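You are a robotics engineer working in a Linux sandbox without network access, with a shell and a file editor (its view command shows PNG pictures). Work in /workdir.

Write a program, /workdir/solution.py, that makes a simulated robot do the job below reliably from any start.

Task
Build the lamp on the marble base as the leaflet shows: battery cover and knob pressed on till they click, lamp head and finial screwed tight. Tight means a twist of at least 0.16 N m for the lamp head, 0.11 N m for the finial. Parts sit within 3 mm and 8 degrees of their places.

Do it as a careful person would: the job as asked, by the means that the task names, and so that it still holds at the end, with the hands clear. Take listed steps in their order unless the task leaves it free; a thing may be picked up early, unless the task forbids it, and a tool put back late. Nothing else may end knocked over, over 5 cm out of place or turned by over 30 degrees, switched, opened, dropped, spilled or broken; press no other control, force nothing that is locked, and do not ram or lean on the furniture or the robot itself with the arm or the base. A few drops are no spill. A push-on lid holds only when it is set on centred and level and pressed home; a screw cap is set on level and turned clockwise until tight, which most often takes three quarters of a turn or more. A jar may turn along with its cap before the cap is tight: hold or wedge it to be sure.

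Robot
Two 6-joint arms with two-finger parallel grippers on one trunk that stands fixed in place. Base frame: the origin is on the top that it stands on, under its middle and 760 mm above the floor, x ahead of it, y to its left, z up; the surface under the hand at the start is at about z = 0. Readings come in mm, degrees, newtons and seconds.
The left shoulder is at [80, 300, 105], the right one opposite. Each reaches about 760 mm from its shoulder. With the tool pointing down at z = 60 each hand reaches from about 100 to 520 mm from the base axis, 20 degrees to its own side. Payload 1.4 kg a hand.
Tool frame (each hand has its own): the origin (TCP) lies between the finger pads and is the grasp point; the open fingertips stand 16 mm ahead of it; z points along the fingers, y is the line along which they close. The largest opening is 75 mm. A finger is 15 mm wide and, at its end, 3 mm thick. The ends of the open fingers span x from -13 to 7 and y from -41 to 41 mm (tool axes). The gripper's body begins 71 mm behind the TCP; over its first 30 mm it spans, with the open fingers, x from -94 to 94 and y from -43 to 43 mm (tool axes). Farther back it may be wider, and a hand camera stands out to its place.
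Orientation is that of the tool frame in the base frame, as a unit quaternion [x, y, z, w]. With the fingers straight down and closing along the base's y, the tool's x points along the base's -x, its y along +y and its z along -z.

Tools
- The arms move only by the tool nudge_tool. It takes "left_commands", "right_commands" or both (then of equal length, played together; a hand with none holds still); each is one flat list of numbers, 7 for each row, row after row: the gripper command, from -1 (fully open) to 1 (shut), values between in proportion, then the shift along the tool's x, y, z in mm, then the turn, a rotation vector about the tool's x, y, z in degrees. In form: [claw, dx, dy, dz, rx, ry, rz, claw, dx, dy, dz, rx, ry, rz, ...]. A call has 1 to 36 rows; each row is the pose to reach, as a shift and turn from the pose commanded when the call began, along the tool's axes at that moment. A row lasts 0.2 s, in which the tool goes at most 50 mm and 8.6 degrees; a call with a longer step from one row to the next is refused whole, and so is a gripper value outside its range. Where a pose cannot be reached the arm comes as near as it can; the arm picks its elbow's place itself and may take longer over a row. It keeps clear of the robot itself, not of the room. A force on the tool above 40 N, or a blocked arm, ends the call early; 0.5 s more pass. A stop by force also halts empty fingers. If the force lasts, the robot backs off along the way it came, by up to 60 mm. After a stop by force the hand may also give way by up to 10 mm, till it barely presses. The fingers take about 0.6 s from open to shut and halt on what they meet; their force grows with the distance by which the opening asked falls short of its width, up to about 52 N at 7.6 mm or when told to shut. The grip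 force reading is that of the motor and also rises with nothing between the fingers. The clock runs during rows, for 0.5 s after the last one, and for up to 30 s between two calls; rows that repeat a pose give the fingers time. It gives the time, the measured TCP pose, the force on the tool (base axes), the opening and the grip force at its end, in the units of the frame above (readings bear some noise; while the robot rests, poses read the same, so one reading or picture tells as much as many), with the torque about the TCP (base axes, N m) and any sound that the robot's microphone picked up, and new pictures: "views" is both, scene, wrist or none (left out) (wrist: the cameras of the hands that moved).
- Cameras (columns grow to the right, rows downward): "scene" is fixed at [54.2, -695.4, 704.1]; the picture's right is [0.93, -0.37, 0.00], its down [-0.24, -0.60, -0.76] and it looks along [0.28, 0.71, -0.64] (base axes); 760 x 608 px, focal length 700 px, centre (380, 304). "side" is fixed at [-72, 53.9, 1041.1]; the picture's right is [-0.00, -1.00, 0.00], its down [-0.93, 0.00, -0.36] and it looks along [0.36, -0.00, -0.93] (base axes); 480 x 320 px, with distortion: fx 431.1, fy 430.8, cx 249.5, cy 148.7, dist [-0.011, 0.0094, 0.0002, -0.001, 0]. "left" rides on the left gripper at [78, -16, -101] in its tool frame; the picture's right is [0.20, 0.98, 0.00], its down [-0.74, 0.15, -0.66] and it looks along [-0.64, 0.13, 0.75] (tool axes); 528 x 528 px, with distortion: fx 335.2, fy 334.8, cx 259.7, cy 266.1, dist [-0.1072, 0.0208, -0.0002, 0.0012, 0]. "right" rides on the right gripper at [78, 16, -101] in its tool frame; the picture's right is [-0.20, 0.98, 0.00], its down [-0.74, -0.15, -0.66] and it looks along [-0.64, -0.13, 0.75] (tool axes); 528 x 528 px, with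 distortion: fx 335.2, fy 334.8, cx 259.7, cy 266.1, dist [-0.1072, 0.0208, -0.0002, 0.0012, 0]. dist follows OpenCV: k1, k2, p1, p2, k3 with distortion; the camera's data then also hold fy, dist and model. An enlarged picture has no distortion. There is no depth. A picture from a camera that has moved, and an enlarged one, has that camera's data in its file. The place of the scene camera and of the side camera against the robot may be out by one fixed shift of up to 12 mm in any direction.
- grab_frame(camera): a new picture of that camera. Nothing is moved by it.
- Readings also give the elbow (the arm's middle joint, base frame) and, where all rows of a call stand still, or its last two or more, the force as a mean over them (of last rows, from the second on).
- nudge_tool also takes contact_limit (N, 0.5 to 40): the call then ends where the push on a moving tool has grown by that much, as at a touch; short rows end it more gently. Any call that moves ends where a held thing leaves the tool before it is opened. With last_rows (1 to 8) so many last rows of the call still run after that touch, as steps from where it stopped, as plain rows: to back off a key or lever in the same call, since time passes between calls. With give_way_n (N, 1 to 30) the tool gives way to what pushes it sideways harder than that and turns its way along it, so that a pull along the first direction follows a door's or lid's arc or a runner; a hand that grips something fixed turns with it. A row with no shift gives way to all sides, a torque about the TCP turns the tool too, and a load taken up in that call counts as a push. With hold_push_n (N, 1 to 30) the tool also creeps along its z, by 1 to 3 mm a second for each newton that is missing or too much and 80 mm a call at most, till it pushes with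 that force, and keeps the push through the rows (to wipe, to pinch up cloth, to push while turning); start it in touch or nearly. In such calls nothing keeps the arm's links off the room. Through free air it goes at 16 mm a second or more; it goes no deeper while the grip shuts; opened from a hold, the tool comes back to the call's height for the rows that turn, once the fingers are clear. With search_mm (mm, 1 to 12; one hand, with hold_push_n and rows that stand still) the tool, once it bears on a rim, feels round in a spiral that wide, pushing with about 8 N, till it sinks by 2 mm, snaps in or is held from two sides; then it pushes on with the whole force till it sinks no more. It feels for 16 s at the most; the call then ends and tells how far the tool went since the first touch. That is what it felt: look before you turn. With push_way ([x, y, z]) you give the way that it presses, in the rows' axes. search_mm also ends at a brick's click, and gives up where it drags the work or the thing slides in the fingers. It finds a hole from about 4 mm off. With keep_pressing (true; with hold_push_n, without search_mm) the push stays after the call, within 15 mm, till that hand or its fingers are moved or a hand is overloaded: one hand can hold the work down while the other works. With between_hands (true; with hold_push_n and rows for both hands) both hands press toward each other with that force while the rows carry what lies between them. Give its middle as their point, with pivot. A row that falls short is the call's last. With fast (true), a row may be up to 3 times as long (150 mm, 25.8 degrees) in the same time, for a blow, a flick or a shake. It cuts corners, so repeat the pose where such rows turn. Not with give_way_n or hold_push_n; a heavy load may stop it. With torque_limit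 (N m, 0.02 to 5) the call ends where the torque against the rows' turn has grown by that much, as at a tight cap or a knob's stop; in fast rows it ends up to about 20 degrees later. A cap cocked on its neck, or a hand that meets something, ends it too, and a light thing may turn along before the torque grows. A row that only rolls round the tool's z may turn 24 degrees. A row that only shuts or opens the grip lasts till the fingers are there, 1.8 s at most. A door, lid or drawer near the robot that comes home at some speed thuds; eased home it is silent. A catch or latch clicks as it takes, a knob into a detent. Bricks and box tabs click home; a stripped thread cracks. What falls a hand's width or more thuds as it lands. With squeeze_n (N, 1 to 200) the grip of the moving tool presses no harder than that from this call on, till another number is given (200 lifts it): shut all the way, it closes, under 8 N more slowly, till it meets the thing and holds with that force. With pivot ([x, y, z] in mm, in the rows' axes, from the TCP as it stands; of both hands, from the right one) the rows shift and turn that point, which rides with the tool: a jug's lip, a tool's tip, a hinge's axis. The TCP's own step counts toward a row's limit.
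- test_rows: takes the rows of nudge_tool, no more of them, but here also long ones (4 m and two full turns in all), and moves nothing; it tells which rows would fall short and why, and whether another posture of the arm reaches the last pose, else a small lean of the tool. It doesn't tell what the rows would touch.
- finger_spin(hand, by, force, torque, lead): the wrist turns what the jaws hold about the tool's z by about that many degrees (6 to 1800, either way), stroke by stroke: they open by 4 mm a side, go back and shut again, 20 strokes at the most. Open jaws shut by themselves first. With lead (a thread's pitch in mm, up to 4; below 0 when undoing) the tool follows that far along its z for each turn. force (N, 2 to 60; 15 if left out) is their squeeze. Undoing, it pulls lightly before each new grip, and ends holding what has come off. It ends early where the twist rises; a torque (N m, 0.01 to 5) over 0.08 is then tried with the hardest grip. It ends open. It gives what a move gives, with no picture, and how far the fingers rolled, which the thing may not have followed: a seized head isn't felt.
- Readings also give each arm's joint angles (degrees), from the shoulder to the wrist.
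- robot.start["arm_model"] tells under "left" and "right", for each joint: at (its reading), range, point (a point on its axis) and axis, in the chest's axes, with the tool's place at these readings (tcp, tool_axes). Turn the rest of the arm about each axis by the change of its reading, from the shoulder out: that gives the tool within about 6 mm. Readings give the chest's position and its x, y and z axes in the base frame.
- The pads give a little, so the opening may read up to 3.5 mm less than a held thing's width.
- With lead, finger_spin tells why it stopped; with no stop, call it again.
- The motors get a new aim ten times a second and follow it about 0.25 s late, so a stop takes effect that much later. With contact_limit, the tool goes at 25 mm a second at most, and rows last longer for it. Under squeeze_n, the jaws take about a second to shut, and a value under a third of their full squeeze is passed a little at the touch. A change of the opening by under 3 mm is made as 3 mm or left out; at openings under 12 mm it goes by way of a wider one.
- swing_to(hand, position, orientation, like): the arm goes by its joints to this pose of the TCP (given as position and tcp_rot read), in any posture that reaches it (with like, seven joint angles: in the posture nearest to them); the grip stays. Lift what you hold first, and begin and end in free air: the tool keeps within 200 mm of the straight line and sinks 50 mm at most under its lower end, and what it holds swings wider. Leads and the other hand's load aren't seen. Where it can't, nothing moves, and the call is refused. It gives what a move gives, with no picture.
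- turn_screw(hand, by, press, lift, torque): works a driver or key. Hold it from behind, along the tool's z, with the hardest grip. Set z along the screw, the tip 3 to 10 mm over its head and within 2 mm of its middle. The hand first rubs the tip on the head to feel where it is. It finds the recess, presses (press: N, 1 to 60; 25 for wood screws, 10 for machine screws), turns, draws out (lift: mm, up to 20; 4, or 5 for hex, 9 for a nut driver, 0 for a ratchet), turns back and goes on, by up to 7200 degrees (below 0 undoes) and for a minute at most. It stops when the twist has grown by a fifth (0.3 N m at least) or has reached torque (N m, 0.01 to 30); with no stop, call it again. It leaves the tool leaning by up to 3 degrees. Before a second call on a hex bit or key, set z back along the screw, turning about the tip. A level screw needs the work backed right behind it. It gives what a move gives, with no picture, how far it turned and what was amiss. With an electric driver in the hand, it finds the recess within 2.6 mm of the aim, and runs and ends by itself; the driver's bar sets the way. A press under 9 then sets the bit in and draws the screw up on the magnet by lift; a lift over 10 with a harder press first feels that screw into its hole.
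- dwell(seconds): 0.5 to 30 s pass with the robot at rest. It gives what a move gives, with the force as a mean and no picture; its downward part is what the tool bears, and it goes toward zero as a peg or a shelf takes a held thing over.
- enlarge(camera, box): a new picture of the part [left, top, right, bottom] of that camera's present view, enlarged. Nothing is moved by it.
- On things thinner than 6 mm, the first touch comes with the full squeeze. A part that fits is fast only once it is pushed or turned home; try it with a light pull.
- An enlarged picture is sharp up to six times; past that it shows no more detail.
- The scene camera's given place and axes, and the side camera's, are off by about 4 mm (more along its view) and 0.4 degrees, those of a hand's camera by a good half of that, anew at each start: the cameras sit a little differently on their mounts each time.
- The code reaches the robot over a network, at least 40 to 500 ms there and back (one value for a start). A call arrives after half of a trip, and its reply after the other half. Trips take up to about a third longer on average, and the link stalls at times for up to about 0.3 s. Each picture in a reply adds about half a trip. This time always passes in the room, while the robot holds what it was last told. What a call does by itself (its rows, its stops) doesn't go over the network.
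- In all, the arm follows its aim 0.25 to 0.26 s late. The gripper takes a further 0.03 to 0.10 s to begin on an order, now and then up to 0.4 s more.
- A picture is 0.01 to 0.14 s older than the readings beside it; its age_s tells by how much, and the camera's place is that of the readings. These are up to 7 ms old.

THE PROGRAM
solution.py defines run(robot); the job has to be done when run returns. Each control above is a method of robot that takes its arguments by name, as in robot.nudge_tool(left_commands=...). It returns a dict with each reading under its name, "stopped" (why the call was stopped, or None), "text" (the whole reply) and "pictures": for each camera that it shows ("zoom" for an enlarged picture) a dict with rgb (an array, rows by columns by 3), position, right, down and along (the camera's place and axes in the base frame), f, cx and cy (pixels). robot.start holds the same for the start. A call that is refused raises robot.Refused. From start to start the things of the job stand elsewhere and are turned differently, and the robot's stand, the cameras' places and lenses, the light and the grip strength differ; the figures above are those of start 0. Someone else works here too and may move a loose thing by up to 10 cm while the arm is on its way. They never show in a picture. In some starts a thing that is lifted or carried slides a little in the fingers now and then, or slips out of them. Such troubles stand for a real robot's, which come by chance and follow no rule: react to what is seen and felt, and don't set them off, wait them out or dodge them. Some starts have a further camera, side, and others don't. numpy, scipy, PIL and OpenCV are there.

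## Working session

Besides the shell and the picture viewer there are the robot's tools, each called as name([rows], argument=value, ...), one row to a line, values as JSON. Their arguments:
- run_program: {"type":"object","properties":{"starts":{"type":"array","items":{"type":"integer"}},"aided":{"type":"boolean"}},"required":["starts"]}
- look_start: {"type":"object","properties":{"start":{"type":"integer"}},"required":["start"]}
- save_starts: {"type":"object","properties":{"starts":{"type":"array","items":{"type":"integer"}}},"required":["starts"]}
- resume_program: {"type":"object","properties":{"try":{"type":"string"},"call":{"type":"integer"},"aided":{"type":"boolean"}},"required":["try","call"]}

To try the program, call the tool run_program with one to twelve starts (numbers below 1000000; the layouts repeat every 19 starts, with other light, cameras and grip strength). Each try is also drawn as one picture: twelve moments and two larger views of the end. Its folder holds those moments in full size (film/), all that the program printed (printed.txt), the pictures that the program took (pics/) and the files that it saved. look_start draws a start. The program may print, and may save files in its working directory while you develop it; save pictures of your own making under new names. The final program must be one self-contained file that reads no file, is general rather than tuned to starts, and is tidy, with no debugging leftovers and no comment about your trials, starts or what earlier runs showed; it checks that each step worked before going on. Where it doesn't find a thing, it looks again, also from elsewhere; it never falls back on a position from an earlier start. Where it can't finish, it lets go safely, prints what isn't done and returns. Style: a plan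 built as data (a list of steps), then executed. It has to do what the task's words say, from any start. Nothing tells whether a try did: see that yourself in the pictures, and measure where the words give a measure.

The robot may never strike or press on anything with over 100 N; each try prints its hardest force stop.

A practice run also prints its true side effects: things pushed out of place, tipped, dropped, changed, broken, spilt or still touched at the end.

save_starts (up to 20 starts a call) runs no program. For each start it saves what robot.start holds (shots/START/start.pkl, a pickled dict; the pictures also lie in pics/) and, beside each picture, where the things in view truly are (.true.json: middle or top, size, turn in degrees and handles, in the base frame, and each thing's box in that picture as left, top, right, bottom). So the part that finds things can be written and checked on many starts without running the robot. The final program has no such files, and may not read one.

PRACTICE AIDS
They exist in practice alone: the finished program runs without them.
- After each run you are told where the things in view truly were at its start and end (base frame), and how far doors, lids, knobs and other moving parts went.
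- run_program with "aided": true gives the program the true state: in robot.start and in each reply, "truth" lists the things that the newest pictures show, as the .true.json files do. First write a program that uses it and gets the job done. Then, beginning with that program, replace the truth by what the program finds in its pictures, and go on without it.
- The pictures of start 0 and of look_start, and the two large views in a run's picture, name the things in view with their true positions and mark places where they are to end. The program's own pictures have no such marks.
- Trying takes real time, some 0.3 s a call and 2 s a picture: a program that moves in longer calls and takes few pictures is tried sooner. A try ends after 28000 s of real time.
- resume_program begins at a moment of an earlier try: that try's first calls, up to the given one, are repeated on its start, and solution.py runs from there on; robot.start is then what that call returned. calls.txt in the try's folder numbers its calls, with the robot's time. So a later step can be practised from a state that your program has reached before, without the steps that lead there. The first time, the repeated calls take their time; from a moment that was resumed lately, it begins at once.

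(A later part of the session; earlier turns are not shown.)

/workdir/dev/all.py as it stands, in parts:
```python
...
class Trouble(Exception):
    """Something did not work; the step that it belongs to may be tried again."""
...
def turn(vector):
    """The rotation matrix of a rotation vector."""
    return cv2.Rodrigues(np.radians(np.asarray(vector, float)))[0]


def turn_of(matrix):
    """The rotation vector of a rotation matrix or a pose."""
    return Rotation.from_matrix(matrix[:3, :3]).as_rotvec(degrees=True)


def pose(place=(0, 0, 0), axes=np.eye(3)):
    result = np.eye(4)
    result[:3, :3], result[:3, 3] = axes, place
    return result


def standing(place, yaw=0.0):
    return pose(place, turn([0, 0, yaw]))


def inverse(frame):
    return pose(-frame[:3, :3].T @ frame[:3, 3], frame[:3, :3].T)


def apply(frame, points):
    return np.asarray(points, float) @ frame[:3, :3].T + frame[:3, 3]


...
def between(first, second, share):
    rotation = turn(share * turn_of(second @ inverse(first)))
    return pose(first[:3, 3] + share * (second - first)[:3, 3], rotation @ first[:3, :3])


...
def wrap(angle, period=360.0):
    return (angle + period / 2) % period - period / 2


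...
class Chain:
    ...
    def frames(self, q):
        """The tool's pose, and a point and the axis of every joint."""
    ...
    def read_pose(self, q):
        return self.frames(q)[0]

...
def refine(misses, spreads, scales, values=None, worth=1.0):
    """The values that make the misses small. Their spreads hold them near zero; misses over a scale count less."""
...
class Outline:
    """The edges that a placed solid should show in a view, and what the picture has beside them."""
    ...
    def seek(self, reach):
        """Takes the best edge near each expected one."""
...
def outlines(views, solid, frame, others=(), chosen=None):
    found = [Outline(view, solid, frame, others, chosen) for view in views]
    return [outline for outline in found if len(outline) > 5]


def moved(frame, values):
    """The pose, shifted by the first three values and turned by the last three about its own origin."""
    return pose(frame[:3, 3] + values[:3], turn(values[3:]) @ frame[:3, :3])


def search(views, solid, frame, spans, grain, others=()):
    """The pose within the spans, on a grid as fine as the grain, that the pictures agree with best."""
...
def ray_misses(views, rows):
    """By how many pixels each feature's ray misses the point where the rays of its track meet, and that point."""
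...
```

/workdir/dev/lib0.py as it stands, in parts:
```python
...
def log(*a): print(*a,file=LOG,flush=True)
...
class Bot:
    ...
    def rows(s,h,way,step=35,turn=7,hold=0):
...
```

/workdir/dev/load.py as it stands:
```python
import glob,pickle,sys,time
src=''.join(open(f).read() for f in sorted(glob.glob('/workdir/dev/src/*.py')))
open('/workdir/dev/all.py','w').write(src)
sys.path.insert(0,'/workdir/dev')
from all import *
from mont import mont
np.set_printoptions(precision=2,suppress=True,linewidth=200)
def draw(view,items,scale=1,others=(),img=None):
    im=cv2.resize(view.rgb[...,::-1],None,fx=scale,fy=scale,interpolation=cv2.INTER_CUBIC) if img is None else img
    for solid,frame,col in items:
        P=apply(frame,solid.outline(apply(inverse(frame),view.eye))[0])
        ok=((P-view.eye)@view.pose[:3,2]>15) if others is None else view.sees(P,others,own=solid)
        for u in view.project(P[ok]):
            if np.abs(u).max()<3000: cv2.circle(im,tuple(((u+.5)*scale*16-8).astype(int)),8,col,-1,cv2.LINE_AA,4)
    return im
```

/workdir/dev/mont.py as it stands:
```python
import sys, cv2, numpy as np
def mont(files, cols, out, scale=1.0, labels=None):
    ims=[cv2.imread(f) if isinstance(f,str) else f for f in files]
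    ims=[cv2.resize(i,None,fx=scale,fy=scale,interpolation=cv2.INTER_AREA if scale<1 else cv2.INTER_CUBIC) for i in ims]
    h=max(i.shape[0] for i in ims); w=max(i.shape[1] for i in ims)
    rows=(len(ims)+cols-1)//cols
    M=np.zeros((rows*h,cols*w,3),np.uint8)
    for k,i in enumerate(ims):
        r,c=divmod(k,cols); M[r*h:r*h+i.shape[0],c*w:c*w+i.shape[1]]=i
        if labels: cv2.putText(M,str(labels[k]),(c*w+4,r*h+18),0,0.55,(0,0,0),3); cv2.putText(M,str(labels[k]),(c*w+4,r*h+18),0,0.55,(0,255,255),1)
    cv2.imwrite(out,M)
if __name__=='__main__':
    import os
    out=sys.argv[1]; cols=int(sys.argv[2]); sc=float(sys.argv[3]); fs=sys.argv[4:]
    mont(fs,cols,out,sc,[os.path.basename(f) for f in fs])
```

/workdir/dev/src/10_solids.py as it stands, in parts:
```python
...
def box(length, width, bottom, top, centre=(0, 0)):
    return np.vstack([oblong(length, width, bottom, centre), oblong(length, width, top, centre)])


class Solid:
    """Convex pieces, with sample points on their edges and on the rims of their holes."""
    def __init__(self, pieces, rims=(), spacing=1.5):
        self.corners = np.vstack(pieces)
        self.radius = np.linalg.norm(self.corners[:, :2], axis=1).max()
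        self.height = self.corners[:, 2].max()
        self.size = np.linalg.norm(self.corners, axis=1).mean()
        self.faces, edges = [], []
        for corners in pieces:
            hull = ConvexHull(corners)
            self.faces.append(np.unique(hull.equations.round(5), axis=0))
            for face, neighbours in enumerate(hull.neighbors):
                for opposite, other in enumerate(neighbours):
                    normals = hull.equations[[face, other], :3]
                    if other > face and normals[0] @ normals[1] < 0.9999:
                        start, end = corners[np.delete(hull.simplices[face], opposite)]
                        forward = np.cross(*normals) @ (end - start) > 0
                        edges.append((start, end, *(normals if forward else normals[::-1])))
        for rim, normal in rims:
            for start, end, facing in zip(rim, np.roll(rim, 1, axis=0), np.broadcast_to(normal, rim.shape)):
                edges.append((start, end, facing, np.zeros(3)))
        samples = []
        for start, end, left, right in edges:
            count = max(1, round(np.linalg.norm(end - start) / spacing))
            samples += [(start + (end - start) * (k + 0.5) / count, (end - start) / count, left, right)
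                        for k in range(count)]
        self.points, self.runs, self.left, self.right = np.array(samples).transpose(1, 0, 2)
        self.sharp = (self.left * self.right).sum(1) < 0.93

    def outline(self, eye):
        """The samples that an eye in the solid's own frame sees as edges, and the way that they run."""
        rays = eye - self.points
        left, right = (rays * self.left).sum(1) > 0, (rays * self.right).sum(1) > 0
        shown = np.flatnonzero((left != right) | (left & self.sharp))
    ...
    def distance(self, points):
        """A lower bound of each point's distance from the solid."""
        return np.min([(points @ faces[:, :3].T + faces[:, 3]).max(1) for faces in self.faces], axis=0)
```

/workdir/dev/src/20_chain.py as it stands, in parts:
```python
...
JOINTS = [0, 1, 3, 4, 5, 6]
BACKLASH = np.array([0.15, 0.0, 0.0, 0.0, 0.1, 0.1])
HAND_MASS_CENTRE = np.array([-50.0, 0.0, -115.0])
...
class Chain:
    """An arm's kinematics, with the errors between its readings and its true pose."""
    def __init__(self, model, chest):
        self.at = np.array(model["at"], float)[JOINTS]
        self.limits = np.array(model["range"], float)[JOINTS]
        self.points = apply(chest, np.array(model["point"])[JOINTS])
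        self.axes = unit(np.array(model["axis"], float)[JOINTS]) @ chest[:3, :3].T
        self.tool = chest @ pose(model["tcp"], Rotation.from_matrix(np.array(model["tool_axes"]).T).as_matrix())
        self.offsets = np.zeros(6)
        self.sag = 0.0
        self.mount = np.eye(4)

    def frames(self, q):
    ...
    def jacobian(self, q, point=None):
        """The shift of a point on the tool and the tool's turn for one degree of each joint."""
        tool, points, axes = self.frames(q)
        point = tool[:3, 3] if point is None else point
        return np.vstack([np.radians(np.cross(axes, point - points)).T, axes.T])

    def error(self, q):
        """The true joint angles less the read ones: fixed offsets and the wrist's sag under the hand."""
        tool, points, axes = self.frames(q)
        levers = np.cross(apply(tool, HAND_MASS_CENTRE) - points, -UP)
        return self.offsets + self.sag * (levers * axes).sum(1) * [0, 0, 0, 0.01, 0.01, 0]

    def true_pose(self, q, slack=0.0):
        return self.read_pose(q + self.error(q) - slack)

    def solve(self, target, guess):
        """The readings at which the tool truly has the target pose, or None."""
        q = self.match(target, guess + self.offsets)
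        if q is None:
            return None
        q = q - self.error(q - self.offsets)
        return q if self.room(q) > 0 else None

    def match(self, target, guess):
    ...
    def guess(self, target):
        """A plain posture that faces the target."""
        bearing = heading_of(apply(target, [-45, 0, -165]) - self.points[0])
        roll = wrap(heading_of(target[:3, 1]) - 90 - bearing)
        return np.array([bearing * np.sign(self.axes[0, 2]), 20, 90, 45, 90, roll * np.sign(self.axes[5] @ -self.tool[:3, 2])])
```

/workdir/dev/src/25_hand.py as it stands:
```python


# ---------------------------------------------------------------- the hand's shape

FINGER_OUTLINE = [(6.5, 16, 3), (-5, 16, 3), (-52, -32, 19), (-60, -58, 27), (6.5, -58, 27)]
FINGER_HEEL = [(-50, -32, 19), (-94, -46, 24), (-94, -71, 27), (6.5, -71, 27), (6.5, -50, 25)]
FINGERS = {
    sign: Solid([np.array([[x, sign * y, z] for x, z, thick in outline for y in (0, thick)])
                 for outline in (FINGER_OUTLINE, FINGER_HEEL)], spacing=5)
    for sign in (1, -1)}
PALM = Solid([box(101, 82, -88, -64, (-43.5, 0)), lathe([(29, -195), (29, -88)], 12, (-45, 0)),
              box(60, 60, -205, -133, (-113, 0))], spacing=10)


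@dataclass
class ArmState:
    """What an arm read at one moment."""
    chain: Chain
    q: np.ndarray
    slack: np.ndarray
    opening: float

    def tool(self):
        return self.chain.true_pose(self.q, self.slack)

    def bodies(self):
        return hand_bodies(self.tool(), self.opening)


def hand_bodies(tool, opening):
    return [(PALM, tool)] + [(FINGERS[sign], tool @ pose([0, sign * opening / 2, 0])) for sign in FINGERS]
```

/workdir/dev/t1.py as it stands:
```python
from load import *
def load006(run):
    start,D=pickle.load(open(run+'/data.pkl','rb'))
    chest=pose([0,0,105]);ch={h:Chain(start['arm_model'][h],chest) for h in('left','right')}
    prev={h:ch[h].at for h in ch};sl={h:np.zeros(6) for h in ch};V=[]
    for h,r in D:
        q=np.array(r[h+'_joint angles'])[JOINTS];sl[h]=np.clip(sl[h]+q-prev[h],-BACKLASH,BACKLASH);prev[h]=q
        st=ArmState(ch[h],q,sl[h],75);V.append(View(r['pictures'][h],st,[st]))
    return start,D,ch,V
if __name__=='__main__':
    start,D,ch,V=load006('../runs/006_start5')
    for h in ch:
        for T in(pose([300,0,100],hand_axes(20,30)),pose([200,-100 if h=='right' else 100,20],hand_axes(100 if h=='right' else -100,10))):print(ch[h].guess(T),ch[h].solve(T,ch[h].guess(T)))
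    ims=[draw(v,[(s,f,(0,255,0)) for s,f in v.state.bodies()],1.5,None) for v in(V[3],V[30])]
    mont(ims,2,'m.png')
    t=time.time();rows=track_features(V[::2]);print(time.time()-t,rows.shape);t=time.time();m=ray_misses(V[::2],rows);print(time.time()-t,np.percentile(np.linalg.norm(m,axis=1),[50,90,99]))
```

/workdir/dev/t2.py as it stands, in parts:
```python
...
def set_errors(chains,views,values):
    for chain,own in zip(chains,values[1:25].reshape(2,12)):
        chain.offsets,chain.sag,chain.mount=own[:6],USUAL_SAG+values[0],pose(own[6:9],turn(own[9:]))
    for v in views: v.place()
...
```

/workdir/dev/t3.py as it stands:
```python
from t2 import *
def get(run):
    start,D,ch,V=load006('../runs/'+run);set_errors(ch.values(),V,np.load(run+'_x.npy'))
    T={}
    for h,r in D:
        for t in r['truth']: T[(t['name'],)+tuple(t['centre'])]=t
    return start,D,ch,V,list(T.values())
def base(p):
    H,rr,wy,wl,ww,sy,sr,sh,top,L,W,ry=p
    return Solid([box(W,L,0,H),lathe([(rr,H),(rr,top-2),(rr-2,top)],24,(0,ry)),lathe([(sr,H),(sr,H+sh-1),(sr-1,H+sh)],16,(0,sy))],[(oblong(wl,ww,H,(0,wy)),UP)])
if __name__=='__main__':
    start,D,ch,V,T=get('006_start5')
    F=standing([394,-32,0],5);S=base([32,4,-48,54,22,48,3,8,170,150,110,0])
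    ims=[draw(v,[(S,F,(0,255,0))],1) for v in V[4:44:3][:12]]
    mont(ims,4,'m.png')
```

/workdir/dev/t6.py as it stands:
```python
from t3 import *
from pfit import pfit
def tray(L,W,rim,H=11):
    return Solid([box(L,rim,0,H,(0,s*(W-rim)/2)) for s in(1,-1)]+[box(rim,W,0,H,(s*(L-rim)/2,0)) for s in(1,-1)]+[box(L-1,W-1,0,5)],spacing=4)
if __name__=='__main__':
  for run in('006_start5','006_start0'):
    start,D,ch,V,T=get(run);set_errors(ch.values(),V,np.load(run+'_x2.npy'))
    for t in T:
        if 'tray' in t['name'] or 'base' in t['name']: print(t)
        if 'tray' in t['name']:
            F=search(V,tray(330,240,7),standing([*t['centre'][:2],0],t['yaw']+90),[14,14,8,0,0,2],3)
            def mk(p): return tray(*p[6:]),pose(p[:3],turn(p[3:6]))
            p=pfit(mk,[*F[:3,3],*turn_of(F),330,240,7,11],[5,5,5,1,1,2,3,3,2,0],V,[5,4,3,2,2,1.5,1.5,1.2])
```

```bash
cd /workdir/dev && cat > t7.py <<'EOF'
from t6 import *
import all as A
BASE=base([30,4,-52,53.5,21.5,52,3,8.5,169,150,110,0]);TRAY=tray(330,240,7)
def grav(chain,q):
    tool,P,Ax=chain.frames(q)
    M=[(1,1.24,(P[1]+P[2])/2),(2,0.85,(P[2]+P[3])/2),(3,.46,(P[3]+P[4])/2),(4,.35,P[5]),(5,.55,apply(tool,[-42,0,-90]))]
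    return np.array([sum(np.cross(c-P[j],[0,0,-9.81*m])@Ax[j] for l,m,c in M if l>=j)/1000 for j in range(6)])
for run in('006_start5','006_start0'):
    start,D,ch,V,T=get(run);set_errors(ch.values(),V,np.load(run+'_x2.npy'));rows=np.load(run+'.npy')
    m,P=ray_misses(V,rows);rows=rows[np.linalg.norm(m,axis=1)<2];rows=rows[np.bincount(rows[:,1].astype(int))[rows[:,1].astype(int)]>=3];rows=rows[rows[:,1]%3==0]
    items=[]
    for t in T:
        if 'tray' in t['name'] or 'base' in t['name']:
            S=TRAY if 'tray' in t['name'] else BASE;F0=standing([*t['centre'][:2],0],t['yaw']+90)
            F=search(V,S,F0,[14,14,10,0,0,1.5],3)
            for reach in(5,3):
                O=[o.seek(reach) for o in outlines(V,S,F)];F1=F
                d=refine(lambda d:np.concatenate([o.misses(moved(F1,d)) for o in O]),[5,5,5,1,1,1],[2,1,1],worth=np.concatenate([o.strength for o in O]));F=moved(F1,d)
            items.append((S,F0,O))
    prev={}
    for v in V:
        c=v.state.chain;v.g=grav(c,v.state.q);v.dir=np.sign(v.state.q-prev.get(id(c),c.at));prev[id(c)]=v.state.q;v.k=int(c is ch['right'])
    pts0={h:ch[h].points.copy() for h in ch}
    def place(x):
        per=x[:72].reshape(2,6,6)
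        for v in V:
            y=per[v.k];c=v.state.chain
            q=v.state.q+y[0]+x[72:78]*v.g+x[78:84]*v.dir*(1)+y[3]*v.g+y[4]*v.dir+y[5]*np.radians(v.state.q-c.at)
            B=pose(c.points[0]);v.pose=B@pose(y[2,:3],turn(y[2,3:]))@inverse(B)@c.read_pose(q)@pose(y[1,:3],turn(y[1,3:]))@v.on_tool
    def misses(x):
        place(x);out=[ray_misses(V,rows)[0].ravel()]
        for k,(S,F0,O) in enumerate(items):
            d=x[84+3*k:87+3*k];F=moved(F0,np.r_[d[:2],0,0,0,d[2]]);out+=[o.misses(F) for o in O]
        return np.concatenate(out)
    tiny=1e-3
    for name,bs,g,dr,pg,pd,sc in[('offs',0,0,0,0,0,0),('offs+g',0,1,0,0,0,0),('offs+g+dir',0,1,1,0,0,0),('+base',1,1,1,0,0,0),('+scale',0,1,1,0,0,1),('+perarm',0,1,1,1,1,0)]:
        per=np.r_[[2]*6,[2]*3,[.25]*3,np.array([3,3,3,.5,.5,.5])*bs,[.2*pg]*6,[.1*pd]*6,[1*sc]*6]
        sp=np.r_[per,per,[.5*g]*6,[.2*dr]*6,[.3,.3,.3]*3]+tiny;free=sp>2*tiny
        def mf(z):
            x=np.zeros(len(sp));x[free]=z;return misses(x)
        z=np.zeros(free.sum())
        for it in range(2):
            worth=np.r_[np.ones(rows.shape[0]*3),np.concatenate([o.strength for S,F0,O in items for o in O])*.2]
            z=refine(mf,sp[free],[20,8,3,1.5,1] if it==0 else[.7,.7],z,worth)
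            if it==0 and name in('offs','offs+g'):
                x=np.zeros(len(sp));x[free]=z
                items=[(S,F0,[o.seek(2.5) for o in outlines(V,S,moved(F0,np.r_[x[84+3*k:86+3*k],0,0,0,x[86+3*k]]))]) for k,(S,F0,O) in enumerate(items)]
        m=mf(z);x=np.zeros(len(sp));x[free]=z;n=rows.shape[0]*3
        print(run,name,'sift',np.median(np.linalg.norm(m[:n].reshape(-1,3),axis=1)).round(3),'edge',np.median(np.abs(m[n:][worth[n:]>.1])).round(3),'g',x[72:78],'dir',x[78:84],'obj',x[84:])
        per=x[:72].reshape(2,6,6)
        for k in(0,1): print('     ',*[r for r in per[k] if r.any()])
EOF
time python3 t7.py
```

```text
006_start5 offs sift 0.9 edge 0.884 g [0. 0. 0. 0. 0. 0.] dir [0. 0. 0. 0. 0. 0.] obj [6.04 3.73 0.68 5.66 3.71 0.56 4.08 5.9  1.  ]
      [-0.38  0.3  -0.41 -0.34  1.47 -0.61] [ 4.38 -3.58 -7.37 -0.2  -0.14  0.05]
      [ 0.68 -0.08 -0.17 -2.63  0.04  0.94] [-2.2   1.1   0.89 -0.01 -0.56  0.  ]
006_start5 offs+g sift 0.816 edge 0.814 g [ 0.    0.08  0.05 -0.12 -0.36 -0.  ] dir [0. 0. 0. 0. 0. 0.] obj [3.91 3.3  0.71 4.01 3.19 0.55 2.4  5.15 0.78]
      [-0.28 -0.68  0.46 -0.96  1.42 -0.56] [ 3.57 -3.01 -8.6  -0.06  0.1   0.04]
      [ 0.7  -0.71  0.18 -2.86  0.01  0.93] [-2.67  1.33 -0.07  0.05 -0.43 -0.  ]
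006_start5 offs+g+dir sift 0.575 edge 0.707 g [ 0.    0.05 -0.05  0.03 -0.49  0.01] dir [-0.09  0.   -0.01 -0.02 -0.1  -0.06] obj [4.83 2.81 0.62 5.37 2.51 0.44 3.88 4.21 0.58]
      [ 0.08 -0.49  0.83 -1.16  1.46 -0.36] [ 3.17 -0.99 -7.95 -0.08  0.14  0.02]
      [ 0.58 -0.43  0.63 -3.06  0.01  0.9 ] [-3.39  1.43 -0.41  0.1  -0.51 -0.  ]
006_start5 +base sift 0.452 edge 0.605 g [ 0.    0.02 -0.06  0.23 -0.03  0.01] dir [-0.13 -0.   -0.01 -0.02 -0.1  -0.07] obj [-0.   -0.61  0.34  0.06 -0.58  0.31  0.11  1.27  0.49]
      [ 0.05  0.25  0.74 -1.37  1.47 -0.42] [ 4.07 -1.03 -5.41 -0.07  0.    0.02] [-6.8  -2.92  2.12 -0.07 -0.47 -0.  ]
      [ 0.37  0.22  0.43 -3.46 -0.08  0.98] [-3.65  1.31  0.17  0.08 -0.4  -0.  ] [-9.94 -4.45  1.76 -0.11 -0.2   0.02]
006_start5 +scale sift 0.487 edge 0.636 g [ 0.    0.04 -0.24 -0.18  0.05 -0.02] dir [-0.13 -0.02  0.   -0.01 -0.11 -0.09] obj [1.57 0.11 0.33 3.09 0.43 0.17 2.69 2.43 0.3 ]
      [ 0.27 -0.13  0.79 -0.26  1.39 -0.38] [ 4.14 -1.62 -5.4  -0.17 -0.1   0.03] [ 0.21  0.04  0.09 -0.63 -0.04  0.13]
      [-0.08 -1.23  2.91 -3.41 -0.03  0.99] [-3.06  1.49 -2.36  0.11 -0.43 -0.  ] [ 1.11  0.16 -0.42 -0.51  0.91  0.31]
006_start5 +perarm sift 0.548 edge 0.679 g [ 0.    0.07 -0.08  0.07 -0.31  0.01] dir [-0.07 -0.02 -0.01 -0.01 -0.06 -0.05] obj [3.65 1.81 0.45 4.84 1.35 0.24 3.99 3.25 0.38]
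      [ 0.29 -0.15  0.02 -0.78  1.45 -0.37] [ 3.57 -0.8  -6.83 -0.11  0.06  0.02] [ 0.   -0.04  0.1  -0.14  0.07  0.  ] [-0.05  0.01 -0.01 -0.02 -0.06 -0.03]
      [ 0.46 -1.06  1.93 -3.48  0.01  0.96] [-3.43  1.57 -1.64  0.12 -0.43 -0.  ] [ 0.    0.05 -0.12  0.15 -0.12 -0.  ] [ 0.03 -0.01  0.01  0.01  0.04  0.01]
006_start0 offs sift 0.829 edge 0.865 g [0. 0. 0. 0. 0. 0.] dir [0. 0. 0. 0. 0. 0.] obj [-8.23 -6.1  -1.12 -1.86  2.28 -1.34 -1.12 -5.24 -0.8 ]
      [ 1.14 -0.01 -0.03 -0.56  0.07  1.33] [ 3.97  3.03 -3.31 -0.37 -0.83 -0.06]
      [-1.28 -0.33  1.23  1.16 -0.43 -1.17] [ 0.74  0.31 -3.53  0.08 -0.17 -0.02]
006_start0 offs+g sift 0.805 edge 0.835 g [ 0.    0.02  0.03  0.03 -0.44 -0.03] dir [0. 0. 0. 0. 0. 0.] obj [-7.74 -5.55 -1.01 -1.37  2.73 -1.27 -1.25 -4.76 -0.72]
      [ 1.02 -0.22  0.09 -0.86  0.08  1.31] [ 4.4   2.52 -3.44 -0.35 -0.75 -0.05]
      [-1.25 -0.46  1.23  0.95 -0.45 -1.26] [ 0.43  0.29 -3.75  0.07 -0.09 -0.02]
006_start0 offs+g+dir sift 0.6 edge 0.773 g [ 0.    0.02  0.    0.11 -0.37 -0.03] dir [-0.09 -0.03 -0.02 -0.   -0.05 -0.03] obj [-6.89 -5.69 -0.98 -0.26  2.02 -1.27 -0.71 -5.5  -0.77]
      [ 1.03 -0.1   0.14 -0.98  0.02  1.28] [ 3.91  2.45 -2.48 -0.36 -0.71 -0.05]
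      [-1.3  -0.3   1.39  0.78 -0.43 -1.32] [ 0.23  0.16 -4.23  0.06 -0.16 -0.02]
006_start0 +base sift 0.468 edge 0.69 g [ 0.    0.01 -0.04  0.08 -0.18 -0.02] dir [-0.13 -0.04 -0.01 -0.   -0.07 -0.06] obj [-0.31 -2.28  0.1  -1.28  4.22 -0.24  1.52 -1.9   0.1 ]
      [ 0.    0.28  0.44 -1.34 -0.22  1.24] [ 2.27  1.46 -3.81 -0.45 -0.59 -0.04] [-3.39  0.16 -0.76  0.06 -0.18 -0.  ]
      [-0.01 -0.31  1.32  1.12 -0.52 -1.1 ] [ 0.74  0.74 -4.21  0.11 -0.36 -0.03] [10.14 -4.41 -0.73 -0.25  0.04 -0.  ]
006_start0 +scale sift 0.499 edge 0.735 g [ 0.   -0.17  0.11  0.18 -0.48 -0.02] dir [-0.14 -0.03 -0.02 -0.01 -0.07 -0.07] obj [-6.39 -3.12 -0.66 -2.13  4.51 -0.98 -1.24 -2.68 -0.52]
      [ 0.42  1.23 -0.16 -0.7   0.02  1.34] [ 3.73  2.49 -2.93 -0.35 -0.81 -0.05] [ 0.68  1.8   0.23  0.22 -0.19  0.32]
      [-0.85  1.47  0.5   0.79 -0.4  -1.24] [ 0.26  0.15 -4.46  0.07 -0.22 -0.02] [-0.15  1.15  0.2   0.25 -0.04 -0.07]
006_start0 +perarm sift 0.597 edge 0.783 g [ 0.    0.01 -0.06  0.09 -0.55 -0.03] dir [-0.08 -0.02 -0.02 -0.01 -0.05 -0.04] obj [-6.41 -4.99 -0.87 -0.54  2.51 -1.15 -0.59 -4.72 -0.68]
      [ 0.98 -0.62  1.55 -1.54  0.02  1.35] [ 3.04  2.88 -4.09 -0.34 -0.59 -0.06] [ 0.    0.04 -0.06  0.08 -0.13 -0.  ] [ 0.02 -0.02 -0.   -0.   -0.02  0.04]
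      [-1.17  0.11  1.31  0.75 -0.4  -1.28] [ 0.24  0.12 -4.57  0.06 -0.15 -0.02] [ 0.   -0.04  0.06 -0.06  0.04 -0.  ] [-0.04  0.02 -0.   -0.    0.01 -0.05]
real	1m53.800s
user	2m41.944s
sys	0m1.862s
```

```bash
cd /workdir/dev
python3 - <<'EOF'
p='/workdir/dev/src/20_chain.py';s=open(p).read()
s=s.replace("BACKLASH = np.array([0.15, 0.0, 0.0, 0.0, 0.1, 0.1])","BACKLASH = np.array([0.135, 0.0, 0.0, 0.0, 0.09, 0.07])")
s=s.replace("        self.mount = np.eye(4)\n","        self.stand = self.mount = np.eye(4)\n")
s=s.replace("return self.offsets + self.sag * (levers * axes).sum(1) * [0, 0, 0, 0.01, 0.01, 0]","return self.offsets + self.sag * (levers * axes).sum(1) * [0, 0, 0, 0.01, 0, 0]")
s=s.replace("        return self.read_pose(q + self.error(q) - slack)","        return self.stand @ self.read_pose(q + self.error(q) - slack)")
s=s.replace('''    def solve(self, target, guess):
        """The readings at which the tool truly has the target pose, or None."""
        q = self.match(target, guess + self.offsets)''','''    def solve(self, target, guess=None):
        """The readings at which the tool truly has the target pose, or None."""
        q = self.match(inverse(self.stand) @ target, self.guess(target) if guess is None else guess + self.offsets)''')
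open(p,'w').write(s)
p='/workdir/dev/src/10_solids.py';s=open(p).read()
s=s.replace('''        self.sharp = (self.left * self.right).sum(1) < 0.93
''','''        self.sharp = (self.left * self.right).sum(1) < 0.93
        probes = np.vstack([self.corners, self.points])
        self.probes = probes[np.unique(np.rint(probes / 4), axis=0, return_index=True)[1]]
        self.middle = (self.corners.min(0) + self.corners.max(0)) / 2
        self.bound = np.linalg.norm(self.corners - self.middle, axis=1).max()
''')
s+='''

def clearance(bodies, obstacles, enough=30.0):
    """The least gap, up to enough, between two lists of placed solids."""
    least = enough
    for (solid, frame), (other, place) in itertools.product(bodies, obstacles):
        if np.linalg.norm(apply(frame, solid.middle) - apply(place, other.middle)) < solid.bound + other.bound + least:
            relative = inverse(place) @ frame
            for first, second, change in ((solid, other, relative), (other, solid, inverse(relative))):
                probes = apply(change, first.probes)
                probes = probes[np.linalg.norm(probes - second.middle, axis=1) < second.bound + max(least, 0)]
                if len(probes):
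                    least = min(least, second.distance(probes).min())
    return least
'''
open(p,'w').write(s)
p='/workdir/dev/src/25_hand.py';s=open(p).read()
s=s.replace('''

@dataclass
class ArmState''','''CAMERA = Solid([box(40, 64, -130, -90, (88, 0)), box(90, 40, -135, -105, (28, 0))], spacing=10)


@dataclass
class ArmState''')
open(p,'w').write(s)
EOF
cat > src/45_arm.py <<'EOF'


# ---------------------------------------------------------------- moving an arm

WIDEST = 75.0
STIFFNESS = np.radians([80.0, 80.0, 80.0, 10.0, 10.0, 10.0])
USUAL_LAG = np.array([0.5, 0.55, 1.0, 1.15, 0.75, 0.8])
USUAL_BREAKAWAY = np.array([0.5, 0.6, 1.0, 1.15, 0.75, 0.75])
PULSE_YIELD = 0.55
EACH = np.arange(6)


class Arm:
    """One arm, led by its joints: each is commanded ahead of its goal by what its friction holds back."""

    def __init__(self, robot, side):
        self.robot, self.side = robot, side
        self.chain = Chain(robot.start["arm_model"][side], pose(robot.start["chest position"]))
        self.q = self.chain.at.copy()
        self.slack = np.zeros(6)
        self.opening = self.asked_opening = WIDEST
        self.command = self.chain.read_pose(self.q)
        self.lag = np.array([USUAL_LAG, USUAL_LAG])
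        self.breakaway = np.array([USUAL_BREAKAWAY, USUAL_BREAKAWAY])
        self.load = None
        self.reply = robot.start
        self.sounds = ""

    def state(self):
        return ArmState(self.chain, self.q, self.slack, self.opening)

    def tool(self):
        return self.chain.true_pose(self.q, self.slack)

    def bodies(self, tool=None, opening=None):
        """The hand with its camera and its load, where it is or at another pose."""
        tool = self.tool() if tool is None else tool
        carried = [(self.load[0], tool @ self.load[1])] if self.load else []
        return hand_bodies(tool, self.opening if opening is None else opening) + [(CAMERA, tool)] + carried

    def take(self, reply):
        q = np.array(reply[f"{self.side}_joint angles"], float)[JOINTS]
        self.slack = np.clip(self.slack + q - self.q, -BACKLASH, BACKLASH)
        self.q, self.opening, self.reply = q, reply[f"{self.side}_opening"], reply
        self.sounds += "".join(str(value) for key, value in reply.items() if "sound" in key)

    def rows(self, commands):
        """The rows of a call for these joint commands, and the pose that they end in."""
        rows, last, back = [], self.command, inverse(self.command)
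        for target in map(self.chain.read_pose, commands):
            step = inverse(last) @ target
            count = int(max(np.linalg.norm(step[:3, 3]) / 49, np.linalg.norm(turn_of(step)) / 8.4)) + 1
            for k in range(count):
                row = back @ between(last, target, (k + 1) / count)
                rows.append([1 - 2 * self.asked_opening / WIDEST, *row[:3, 3], *turn_of(row)])
            last = target
        return np.ravel(rows).tolist(), last

    def send(self, commands, **options):
        """Plays the joint commands; an early stop is trouble."""
        for first in range(0, len(commands), 30):
            rows, last = self.rows(commands[first:first + 30])
            self.take(self.robot.nudge_tool(**{f"{self.side}_commands": rows}, **options))
            self.command = last
            log('   send', self.side, len(rows) // 7, self.reply['time_s'], self.tool()[:3, 3], 'lag', commands[-1] - self.q, 'F', self.reply[self.side + '_wrist_force'], self.opening, self.reply['stopped'] or '', [(k, v) for k, v in self.reply.items() if 'reach' in k or 'sound' in k] or '')  # DEV
            if self.reply["stopped"]:
                self.command = self.chain.read_pose(self.q)
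                raise Trouble(f"the {self.side} arm was stopped: {self.reply['stopped']}")

    def swing(self, q):
        """Goes to a posture by an absolute order, after which the commanded pose is known exactly."""
        self.command = self.chain.read_pose(q)
        self.take(self.robot.swing_to(
            hand=self.side, position=self.command[:3, 3].tolist(), like=np.insert(q, 2, 0).tolist(),
            orientation=Rotation.from_matrix(self.command[:3, :3]).as_quat().tolist()))

    def course(self, postures, pace):
        """Joint angles row by row along the postures, at most about pace mm apart, eased at both ends."""
        postures = np.array([self.q, *postures])
        weights = np.array([8.0, 8.0, 7.0, 6.0, 6.0, 5.0])
        along = np.r_[0, np.cumsum(np.linalg.norm(np.diff(postures, axis=0) * weights, axis=1) + 1e-6)]
        count = int(along[-1] / pace) + 3
        speeds = np.minimum(np.minimum(np.arange(count) + 0.7, np.arange(count)[::-1] + 0.4), 2.5)
        marks = np.cumsum(speeds) / speeds.sum() * along[-1]
        return np.array([np.interp(marks, along, column) for column in postures.T]).T

    def leads(self, course):
        """For each row of a course, the way that each joint is moving: -1, 0 or 1."""
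        ways, heading, anchor = np.zeros_like(course), np.zeros(6), self.q.copy()
        for joint in EACH:
            begun = 0
            for row, angle in enumerate(course[:, joint]):
                if (angle - anchor[joint]) * heading[joint] >= 0 and heading[joint]:
                    anchor[joint], begun = angle, row + 1
                elif abs(angle - anchor[joint]) > 0.3:
                    heading[joint], anchor[joint] = np.sign(angle - anchor[joint]), angle
                    ways[begun:row, joint], begun = heading[joint], row + 1
                ways[row, joint] = heading[joint]
        return ways

    def follow(self, postures, pace=40.0, extra=0.0, **options):
        """Moves through the postures, and learns from where the joints come to rest."""
        course, before = self.course(postures, pace), self.q
        ways = self.leads(course)
        commands = course + ways * self.lag[(ways > 0).astype(int), EACH] + extra
        self.send([*commands, commands[-1]], **options)
        if not np.any(extra):
            sure = ways[-1] * (course[-1] - course[max(-6, -len(course))]) > 0.6
            short = np.clip(ways[-1] * (course[-1] - self.q), -0.3, 0.3)
            self.lag[(ways[-1] > 0).astype(int), EACH] += 0.5 * short * sure * (np.abs(self.q - before) > 1)
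        log('     follow short', ways[-1] * (course[-1] - self.q), 'ways', ways[-1])  # DEV

    def line(self, target, start=None, q=None):
        """The postures along a straight line of the tool, or None."""
        start, q = (self.tool(), self.q) if start is None else (start, q)
        step = inverse(start) @ target
        count = int(max(np.linalg.norm(step[:3, 3]) / 15, np.linalg.norm(turn_of(step)) / 5)) + 1
        postures = []
        for k in range(count):
            q = self.chain.solve(between(start, target, (k + 1) / count), q)
            if q is None:
                return None
            postures.append(q)
        return postures

    def glide(self, target, pace=25.0, **options):
        """Moves the tool along a straight line."""
        postures = self.line(target)
        if postures is None:
            raise Trouble(f"the {self.side} arm does not reach {target[:3, 3].round()}")
        self.follow(postures, pace, **options)

    def settle(self, target, point=None, within=(0.4, 0.4, 1.0, 1.0, 1.0, 1.5), tries=10):
        """Taps the joints, in steps finer than their friction allows otherwise, till the tool has the pose.

        The tolerances are those of a point in the tool frame, along and about the base's axes."""
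        point = np.zeros(3) if point is None else point
        for _ in range(tries):
            tool = self.tool()
            miss = np.r_[apply(target, point) - apply(tool, point), turn_of(target @ inverse(tool))] / within
            log('     settle miss', miss * within)  # DEV
            if np.abs(miss).max() < 1:
                return True
            self.tap(fewest_steps(self.chain.jacobian(self.q, apply(tool, point)) / np.c_[list(within)], miss))
        return False

    def tap(self, wanted):
        """Moves each joint by about so much, with a short pulse past its friction."""
        ways, before = np.sign(wanted), self.q
        index = (ways > 0).astype(int), EACH
        wanted = np.abs(wanted) + np.abs(ways) * (BACKLASH - ways * self.slack)
        small = wanted < 0.6
        pulse = ways * np.where(small, self.breakaway[index] + wanted / PULSE_YIELD, self.lag[index] + wanted + 0.15)
        rest = ways * np.where(small, wanted, self.lag[index] + wanted)
        self.send([before + pulse, before + pulse, before + rest, before + rest])
        gone = ways * (self.q - before)
        learnt = np.where(gone < 0.03, 0.1 + 0.5 * wanted, np.clip(0.6 * (wanted - gone) / PULSE_YIELD, -0.3, 0.3))
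        self.breakaway[index] += learnt * small * np.abs(ways)
        log('     tap', wanted * ways, 'gone', self.q - before)  # DEV

    def set_opening(self, opening, **options):
        """Works the fingers and leaves the arm as it is."""
        self.asked_opening = float(np.clip(opening, 0, WIDEST))
        self.send([self.q] * 3, **options)

    def pushing(self, force, point):
        """The joint commands, beyond the readings, with which a point of the tool pushes with this force."""
        return self.chain.jacobian(self.q, point)[:3].T @ force / np.radians(1000) / STIFFNESS


def fewest_steps(slope, miss):
    """Joint steps that take most of the miss away, with as few and as sure-footed joints as will do."""
    scatter = 0.07 * np.linalg.norm(slope, axis=0)
    best, steps = np.inf, np.zeros(6)
    for count in range(1, 7):
        for joints in map(list, itertools.combinations(EACH, count)):
            part = slope[:, joints]
            step = np.linalg.solve(part.T @ part + np.diag((scatter[joints] * 3) ** 2), part.T @ miss)
            left = ((miss - part @ step) ** 2).sum() + (scatter[joints] ** 2 * (1 + 9 * step ** 2) + 0.02).sum()
            if left < best:
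                best, steps = left, np.zeros(6)
                steps[joints] = step
    return steps
EOF
grep -n "guess" -A6 src/20_chain.py | tail -8; python3 - <<'EOF'
import pickle
s=pickle.load(open('/workdir/shots/0/start.pkl','rb'))
for k in range(19):
    s=pickle.load(open(f'/workdir/shots/{k}/start.pkl','rb'));print(k,s['chest position'],s['left_position'],s['right_position'],s['left_tcp_rot'],s['left_joint angles'])
EOF
```

```text
66-            if np.linalg.norm(miss) < 0.02:
67-                return q
--
77:    def guess(self, target):
78-        """A plain posture that faces the target."""
79-        bearing = heading_of(apply(target, [-45, 0, -165]) - self.points[0])
80-        roll = wrap(heading_of(target[:3, 1]) - 90 - bearing)
81-        return np.array([bearing * np.sign(self.axes[0, 2]), 20, 90, 45, 90, roll * np.sign(self.axes[5] @ -self.tool[:3, 2])])
0 [-0.0, 0.2, 104.9] [397.9, 293.3, 112.6] [397.4, -293.7, 121.2] [-0.002, 1.0, -0.006, -0.004] [0.7, 25.1, 0.0, 76.8, 78.7, 89.3, 0.9]
1 [0.0, 0.1, 105.2] [397.8, 293.9, 109.1] [398.8, -293.7, 120.6] [-0.004, 1.0, -0.007, -0.004] [0.5, 25.0, 0.0, 77.7, 77.8, 89.2, 1.0]
2 [-0.1, -0.1, 104.9] [397.8, 292.7, 113.2] [397.5, -293.5, 121.5] [-0.004, 1.0, -0.007, -0.004] [0.7, 25.1, 0.0, 76.6, 78.8, 89.2, 1.1]
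3 [-0.0, -0.0, 104.8] [398.1, 293.1, 112.4] [398.1, -293.5, 120.8] [-0.003, 1.0, -0.009, -0.005] [0.5, 25.1, 0.0, 76.7, 78.7, 89.0, 0.9]
4 [-0.0, -0.1, 105.0] [397.4, 293.5, 112.8] [398.0, -292.9, 121.2] [-0.003, 1.0, -0.007, -0.006] [0.6, 25.2, 0.0, 76.7, 78.9, 89.2, 0.9]
5 [0.1, 0.1, 105.0] [397.5, 292.3, 115.5] [397.9, -293.3, 122.5] [-0.004, 1.0, -0.008, -0.005] [0.7, 25.1, 0.0, 76.1, 79.4, 89.1, 1.1]
6 [-0.1, -0.1, 105.0] [398.1, 294.0, 112.7] [397.5, -293.3, 121.0] [-0.004, 1.0, -0.007, -0.005] [0.5, 25.2, 0.0, 76.6, 78.8, 89.2, 1.0]
7 [0.0, -0.1, 104.9] [397.7, 291.9, 111.8] [396.7, -294.0, 121.6] [-0.001, 1.0, -0.007, 0.004] [0.9, 24.0, 0.0, 78.4, 77.2, 89.2, 0.9]
8 [0.0, 0.1, 105.0] [396.5, 293.0, 104.0] [398.2, -293.3, 120.9] [-0.004, 1.0, -0.006, -0.008] [0.7, 25.1, 0.0, 78.8, 77.0, 89.3, 1.1]
9 [0.1, 0.1, 105.0] [397.7, 292.3, 114.1] [398.6, -293.2, 120.7] [-0.004, 1.0, -0.009, -0.007] [0.7, 25.3, 0.0, 76.2, 79.3, 89.0, 1.1]
10 [0.0, 0.1, 104.9] [397.7, 292.6, 106.7] [397.3, -293.4, 120.3] [-0.003, 1.0, -0.007, -0.005] [0.7, 25.1, 0.0, 78.2, 77.4, 89.1, 1.0]
11 [0.1, 0.0, 105.1] [396.6, 293.1, 114.8] [397.6, -293.5, 120.8] [-0.005, 1.0, -0.008, -0.003] [0.6, 24.6, 0.0, 76.9, 78.7, 89.1, 1.1]
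12 [0.1, 0.1, 104.8] [396.7, 292.1, 112.7] [398.1, -292.7, 120.5] [-0.003, 1.0, -0.009, -0.007] [0.7, 25.1, 0.0, 76.8, 78.9, 89.0, 1.0]
13 [0.1, 0.0, 104.9] [387.0, 220.4, 122.7] [398.2, -294.0, 120.7] [0.004, 1.0, -0.006, -0.008] [11.8, 24.9, 0.0, 74.9, 81.0, 89.1, 11.3]
14 [-0.1, 0.0, 105.0] [397.2, 292.5, 112.6] [397.8, -293.2, 121.0] [-0.004, 1.0, -0.008, -0.006] [0.7, 25.1, 0.0, 76.8, 78.8, 89.1, 1.1]
15 [-0.0, -0.0, 105.1] [399.4, 293.8, 114.9] [397.0, -292.7, 122.3] [-0.004, 1.0, -0.006, -0.003] [0.6, 25.3, 0.0, 75.9, 79.1, 89.3, 1.1]
16 [-0.1, -0.3, 105.1] [396.9, 292.7, 112.6] [398.0, -293.4, 121.0] [-0.004, 1.0, -0.007, -0.007] [0.7, 25.1, 0.0, 76.8, 78.9, 89.2, 1.1]
17 [-0.1, 0.0, 105.0] [397.9, 292.8, 112.6] [397.7, -294.3, 121.4] [-0.004, 1.0, -0.007, -0.004] [0.7, 25.1, 0.0, 76.8, 78.7, 89.2, 1.1]
18 [0.1, 0.3, 104.9] [397.3, 293.7, 106.7] [398.2, -294.1, 120.3] [-0.004, 1.0, -0.006, -0.006] [0.6, 25.1, 0.0, 78.2, 77.4, 89.3, 1.1]
```

```bash
cd /workdir/dev && python3 - <<'EOF'
from t1 import *
start,D,ch,V=load006('../runs/006_start5')
for h,r in D[2:6]:
    print(r[h+'_joint angles'],r[h+'_position'],r[h+'_tcp_rot'],r['chest position'],r['pictures'][h]['position'].tolist(),np.array(r['pictures'][h]['right']).tolist())
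np.set_printoptions(precision=3)
for h in ch:
    E=[];C=[]
    for (hh,r),v in zip(D,V):
        if hh!=h: continue
        T=ch[h].read_pose(v.state.q);Rr=Rotation.from_quat(r[h+'_tcp_rot']).as_matrix()
        E.append(np.r_[T[:3,3]-r[h+'_position'],turn_of(T[:3,:3]@Rr.T)]);C.append(np.r_[v.on_tool[:3,3],turn_of(v.on_tool)])
    print(np.mean(E,0),np.std(E,0));print(np.mean(C,0),np.std(C,0))
print(D[3][1]['text'][:1500])
EOF
```

```text
[20.2, 19.9, 0.0, 74.5, 79.0, 85.1, -44.2] [399.0, -192.7, 149.8] [-0.533, 0.843, 0.03, 0.065] [0.1, 0.1, 105.0] [343.9, -269.5, 238.0] [-0.7986, 0.6018, 0.0099]
[11.4, -3.7, 0.0, 105.6, 66.5, 78.5, -43.9] [326.9, -243.1, 132.1] [-0.469, 0.872, 0.068, 0.124] [0.1, 0.1, 105.0] [256.5, -322.0, 206.4] [-0.7088, 0.703, 0.0582]
[41.2, 8.3, 0.0, 95.3, 75.0, 89.3, -16.6] [273.0, -127.4, 125.6] [-0.484, 0.875, 0.009, 0.01] [0.1, 0.1, 105.0] [216.8, -189.4, 224.2] [-0.7216, 0.6922, 0.0107]
[16.3, 9.4, 0.0, 81.4, 78.8, 79.4, -49.7] [372.5, -211.4, 177.2] [-0.547, 0.827, 0.062, 0.112] [0.1, 0.1, 105.0] [316.6, -299.1, 254.0] [-0.8236, 0.5663, 0.0316]
[-0.063  0.007 -0.069  0.007 -0.002 -0.01 ] [0.192 0.223 0.253 0.053 0.068 0.062]
[  79.032  -15.559 -100.912  -34.368  -27.954   74.709] [0.175 0.117 0.207 0.043 0.049 0.048]
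[ 0.005  0.021  0.04   0.002 -0.014 -0.007] [0.263 0.164 0.232 0.062 0.079 0.06 ]
[  79.67    15.15  -100.666  -29.521  -36.228   96.84 ] [0.188 0.192 0.168 0.053 0.059 0.038]
time_s: 17.4
left_position: [304.8, 291.0, 204.4]
left_tcp_rot: [0.004, 0.983, -0.006, 0.183]
left_wrist_force: [0.4, 1.6, 1.2]
left_mean force: [0.87, 1.01, 1.12]
left_torque: [-0.01, -0.03, -0.05]
left_opening: 74.9
left_grip_force: 0.1
left_joint angles: [1.8, -12.9, 0.0, 97.7, 74.2, 89.9, 1.4]
left_elbow: [21.0, 301.3, 361.8]
right_position: [326.9, -243.1, 132.1]
right_tcp_rot: [-0.469, 0.872, 0.068, 0.124]
right_wrist_force: [2.5, 0.7, 1.7]
right_mean force: [1.34, 0.38, 1.38]
right_torque: [-0.06, 0.03, -0.02]
right_opening: 74.9
right_grip_force: 0.0
right_joint angles: [11.4, -3.7, 0.0, 105.6, 66.5, 78.5, -43.9]
right_elbow: [62.9, -299.0, 368.0]
right joints allow a turn about the tool's z of: [170.0, -70.0]
chest position: [0.1, 0.1, 105.0]
chest axes: [[1.0, 0.0, 0.0], [0.0, 1.0, 0.0], [0.0, 0.0, 1.0]]
```

```bash
cd /workdir/dev && python3 - <<'EOF'
from load import *
import json
P={}
for k in range(19):
    T={}
    for f in glob.glob(f'../shots/{k}/pics/*.true.json'):
        for t in json.load(open(f))['things']: T[(t['name'],)+tuple(t['centre'])]=t
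    T=list(T.values());tr=sorted([t for t in T if 'tray' in t['name']],key=lambda t:t['centre'][1]);b=[t for t in T if 'base' in t['name']]
    F=inverse(standing([*tr[0]['centre'][:2],0],tr[0]['yaw']+90))
    if b:
        B=inverse(standing([*b[0]['centre'][:2],0],tr[0]['yaw']+90));print(k,b[0]['centre'],b[0]['yaw']+90,[(apply(B,t['centre'])[:2].round(),t['yaw']+90) for t in tr])
        for t in T:P.setdefault(t['name'],[]).append(np.r_[apply(B,t['centre'])[:2],wrap(t['yaw']-b[0]['yaw'])])
    else: print(k,'nobase',[t['centre'] for t in tr])
for n,p in P.items():print(n,len(p),np.min(p,0),np.max(p,0))
EOF
```

```text
0 nobase [[342.0, 276.0, 6.0]]
1 nobase [[319.0, 300.0, 6.0]]
2 nobase [[344.0, 303.0, 6.0]]
3 nobase [[384.0, 253.0, 6.0]]
4 nobase [[360.0, -293.0, 6.0]]
5 nobase [[381.0, -268.0, 6.0]]
6 nobase [[346.0, 253.0, 6.0]]
7 nobase [[357.0, 275.0, 6.0]]
8 nobase [[365.0, -285.0, 6.0]]
9 nobase [[322.0, 351.0, 6.0]]
10 nobase [[373.0, -274.0, 6.0]]
11 nobase [[358.0, 247.0, 6.0]]
12 nobase [[368.0, 246.0, 6.0]]
13 nobase [[380.0, -325.0, 6.0]]
14 nobase [[414.0, -274.0, 6.0]]
15 nobase [[373.0, -241.0, 6.0]]
16 nobase [[368.0, -248.0, 6.0]]
17 nobase [[366.0, 263.0, 6.0]]
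18 nobase [[345.0, 243.0, 6.0]]
```

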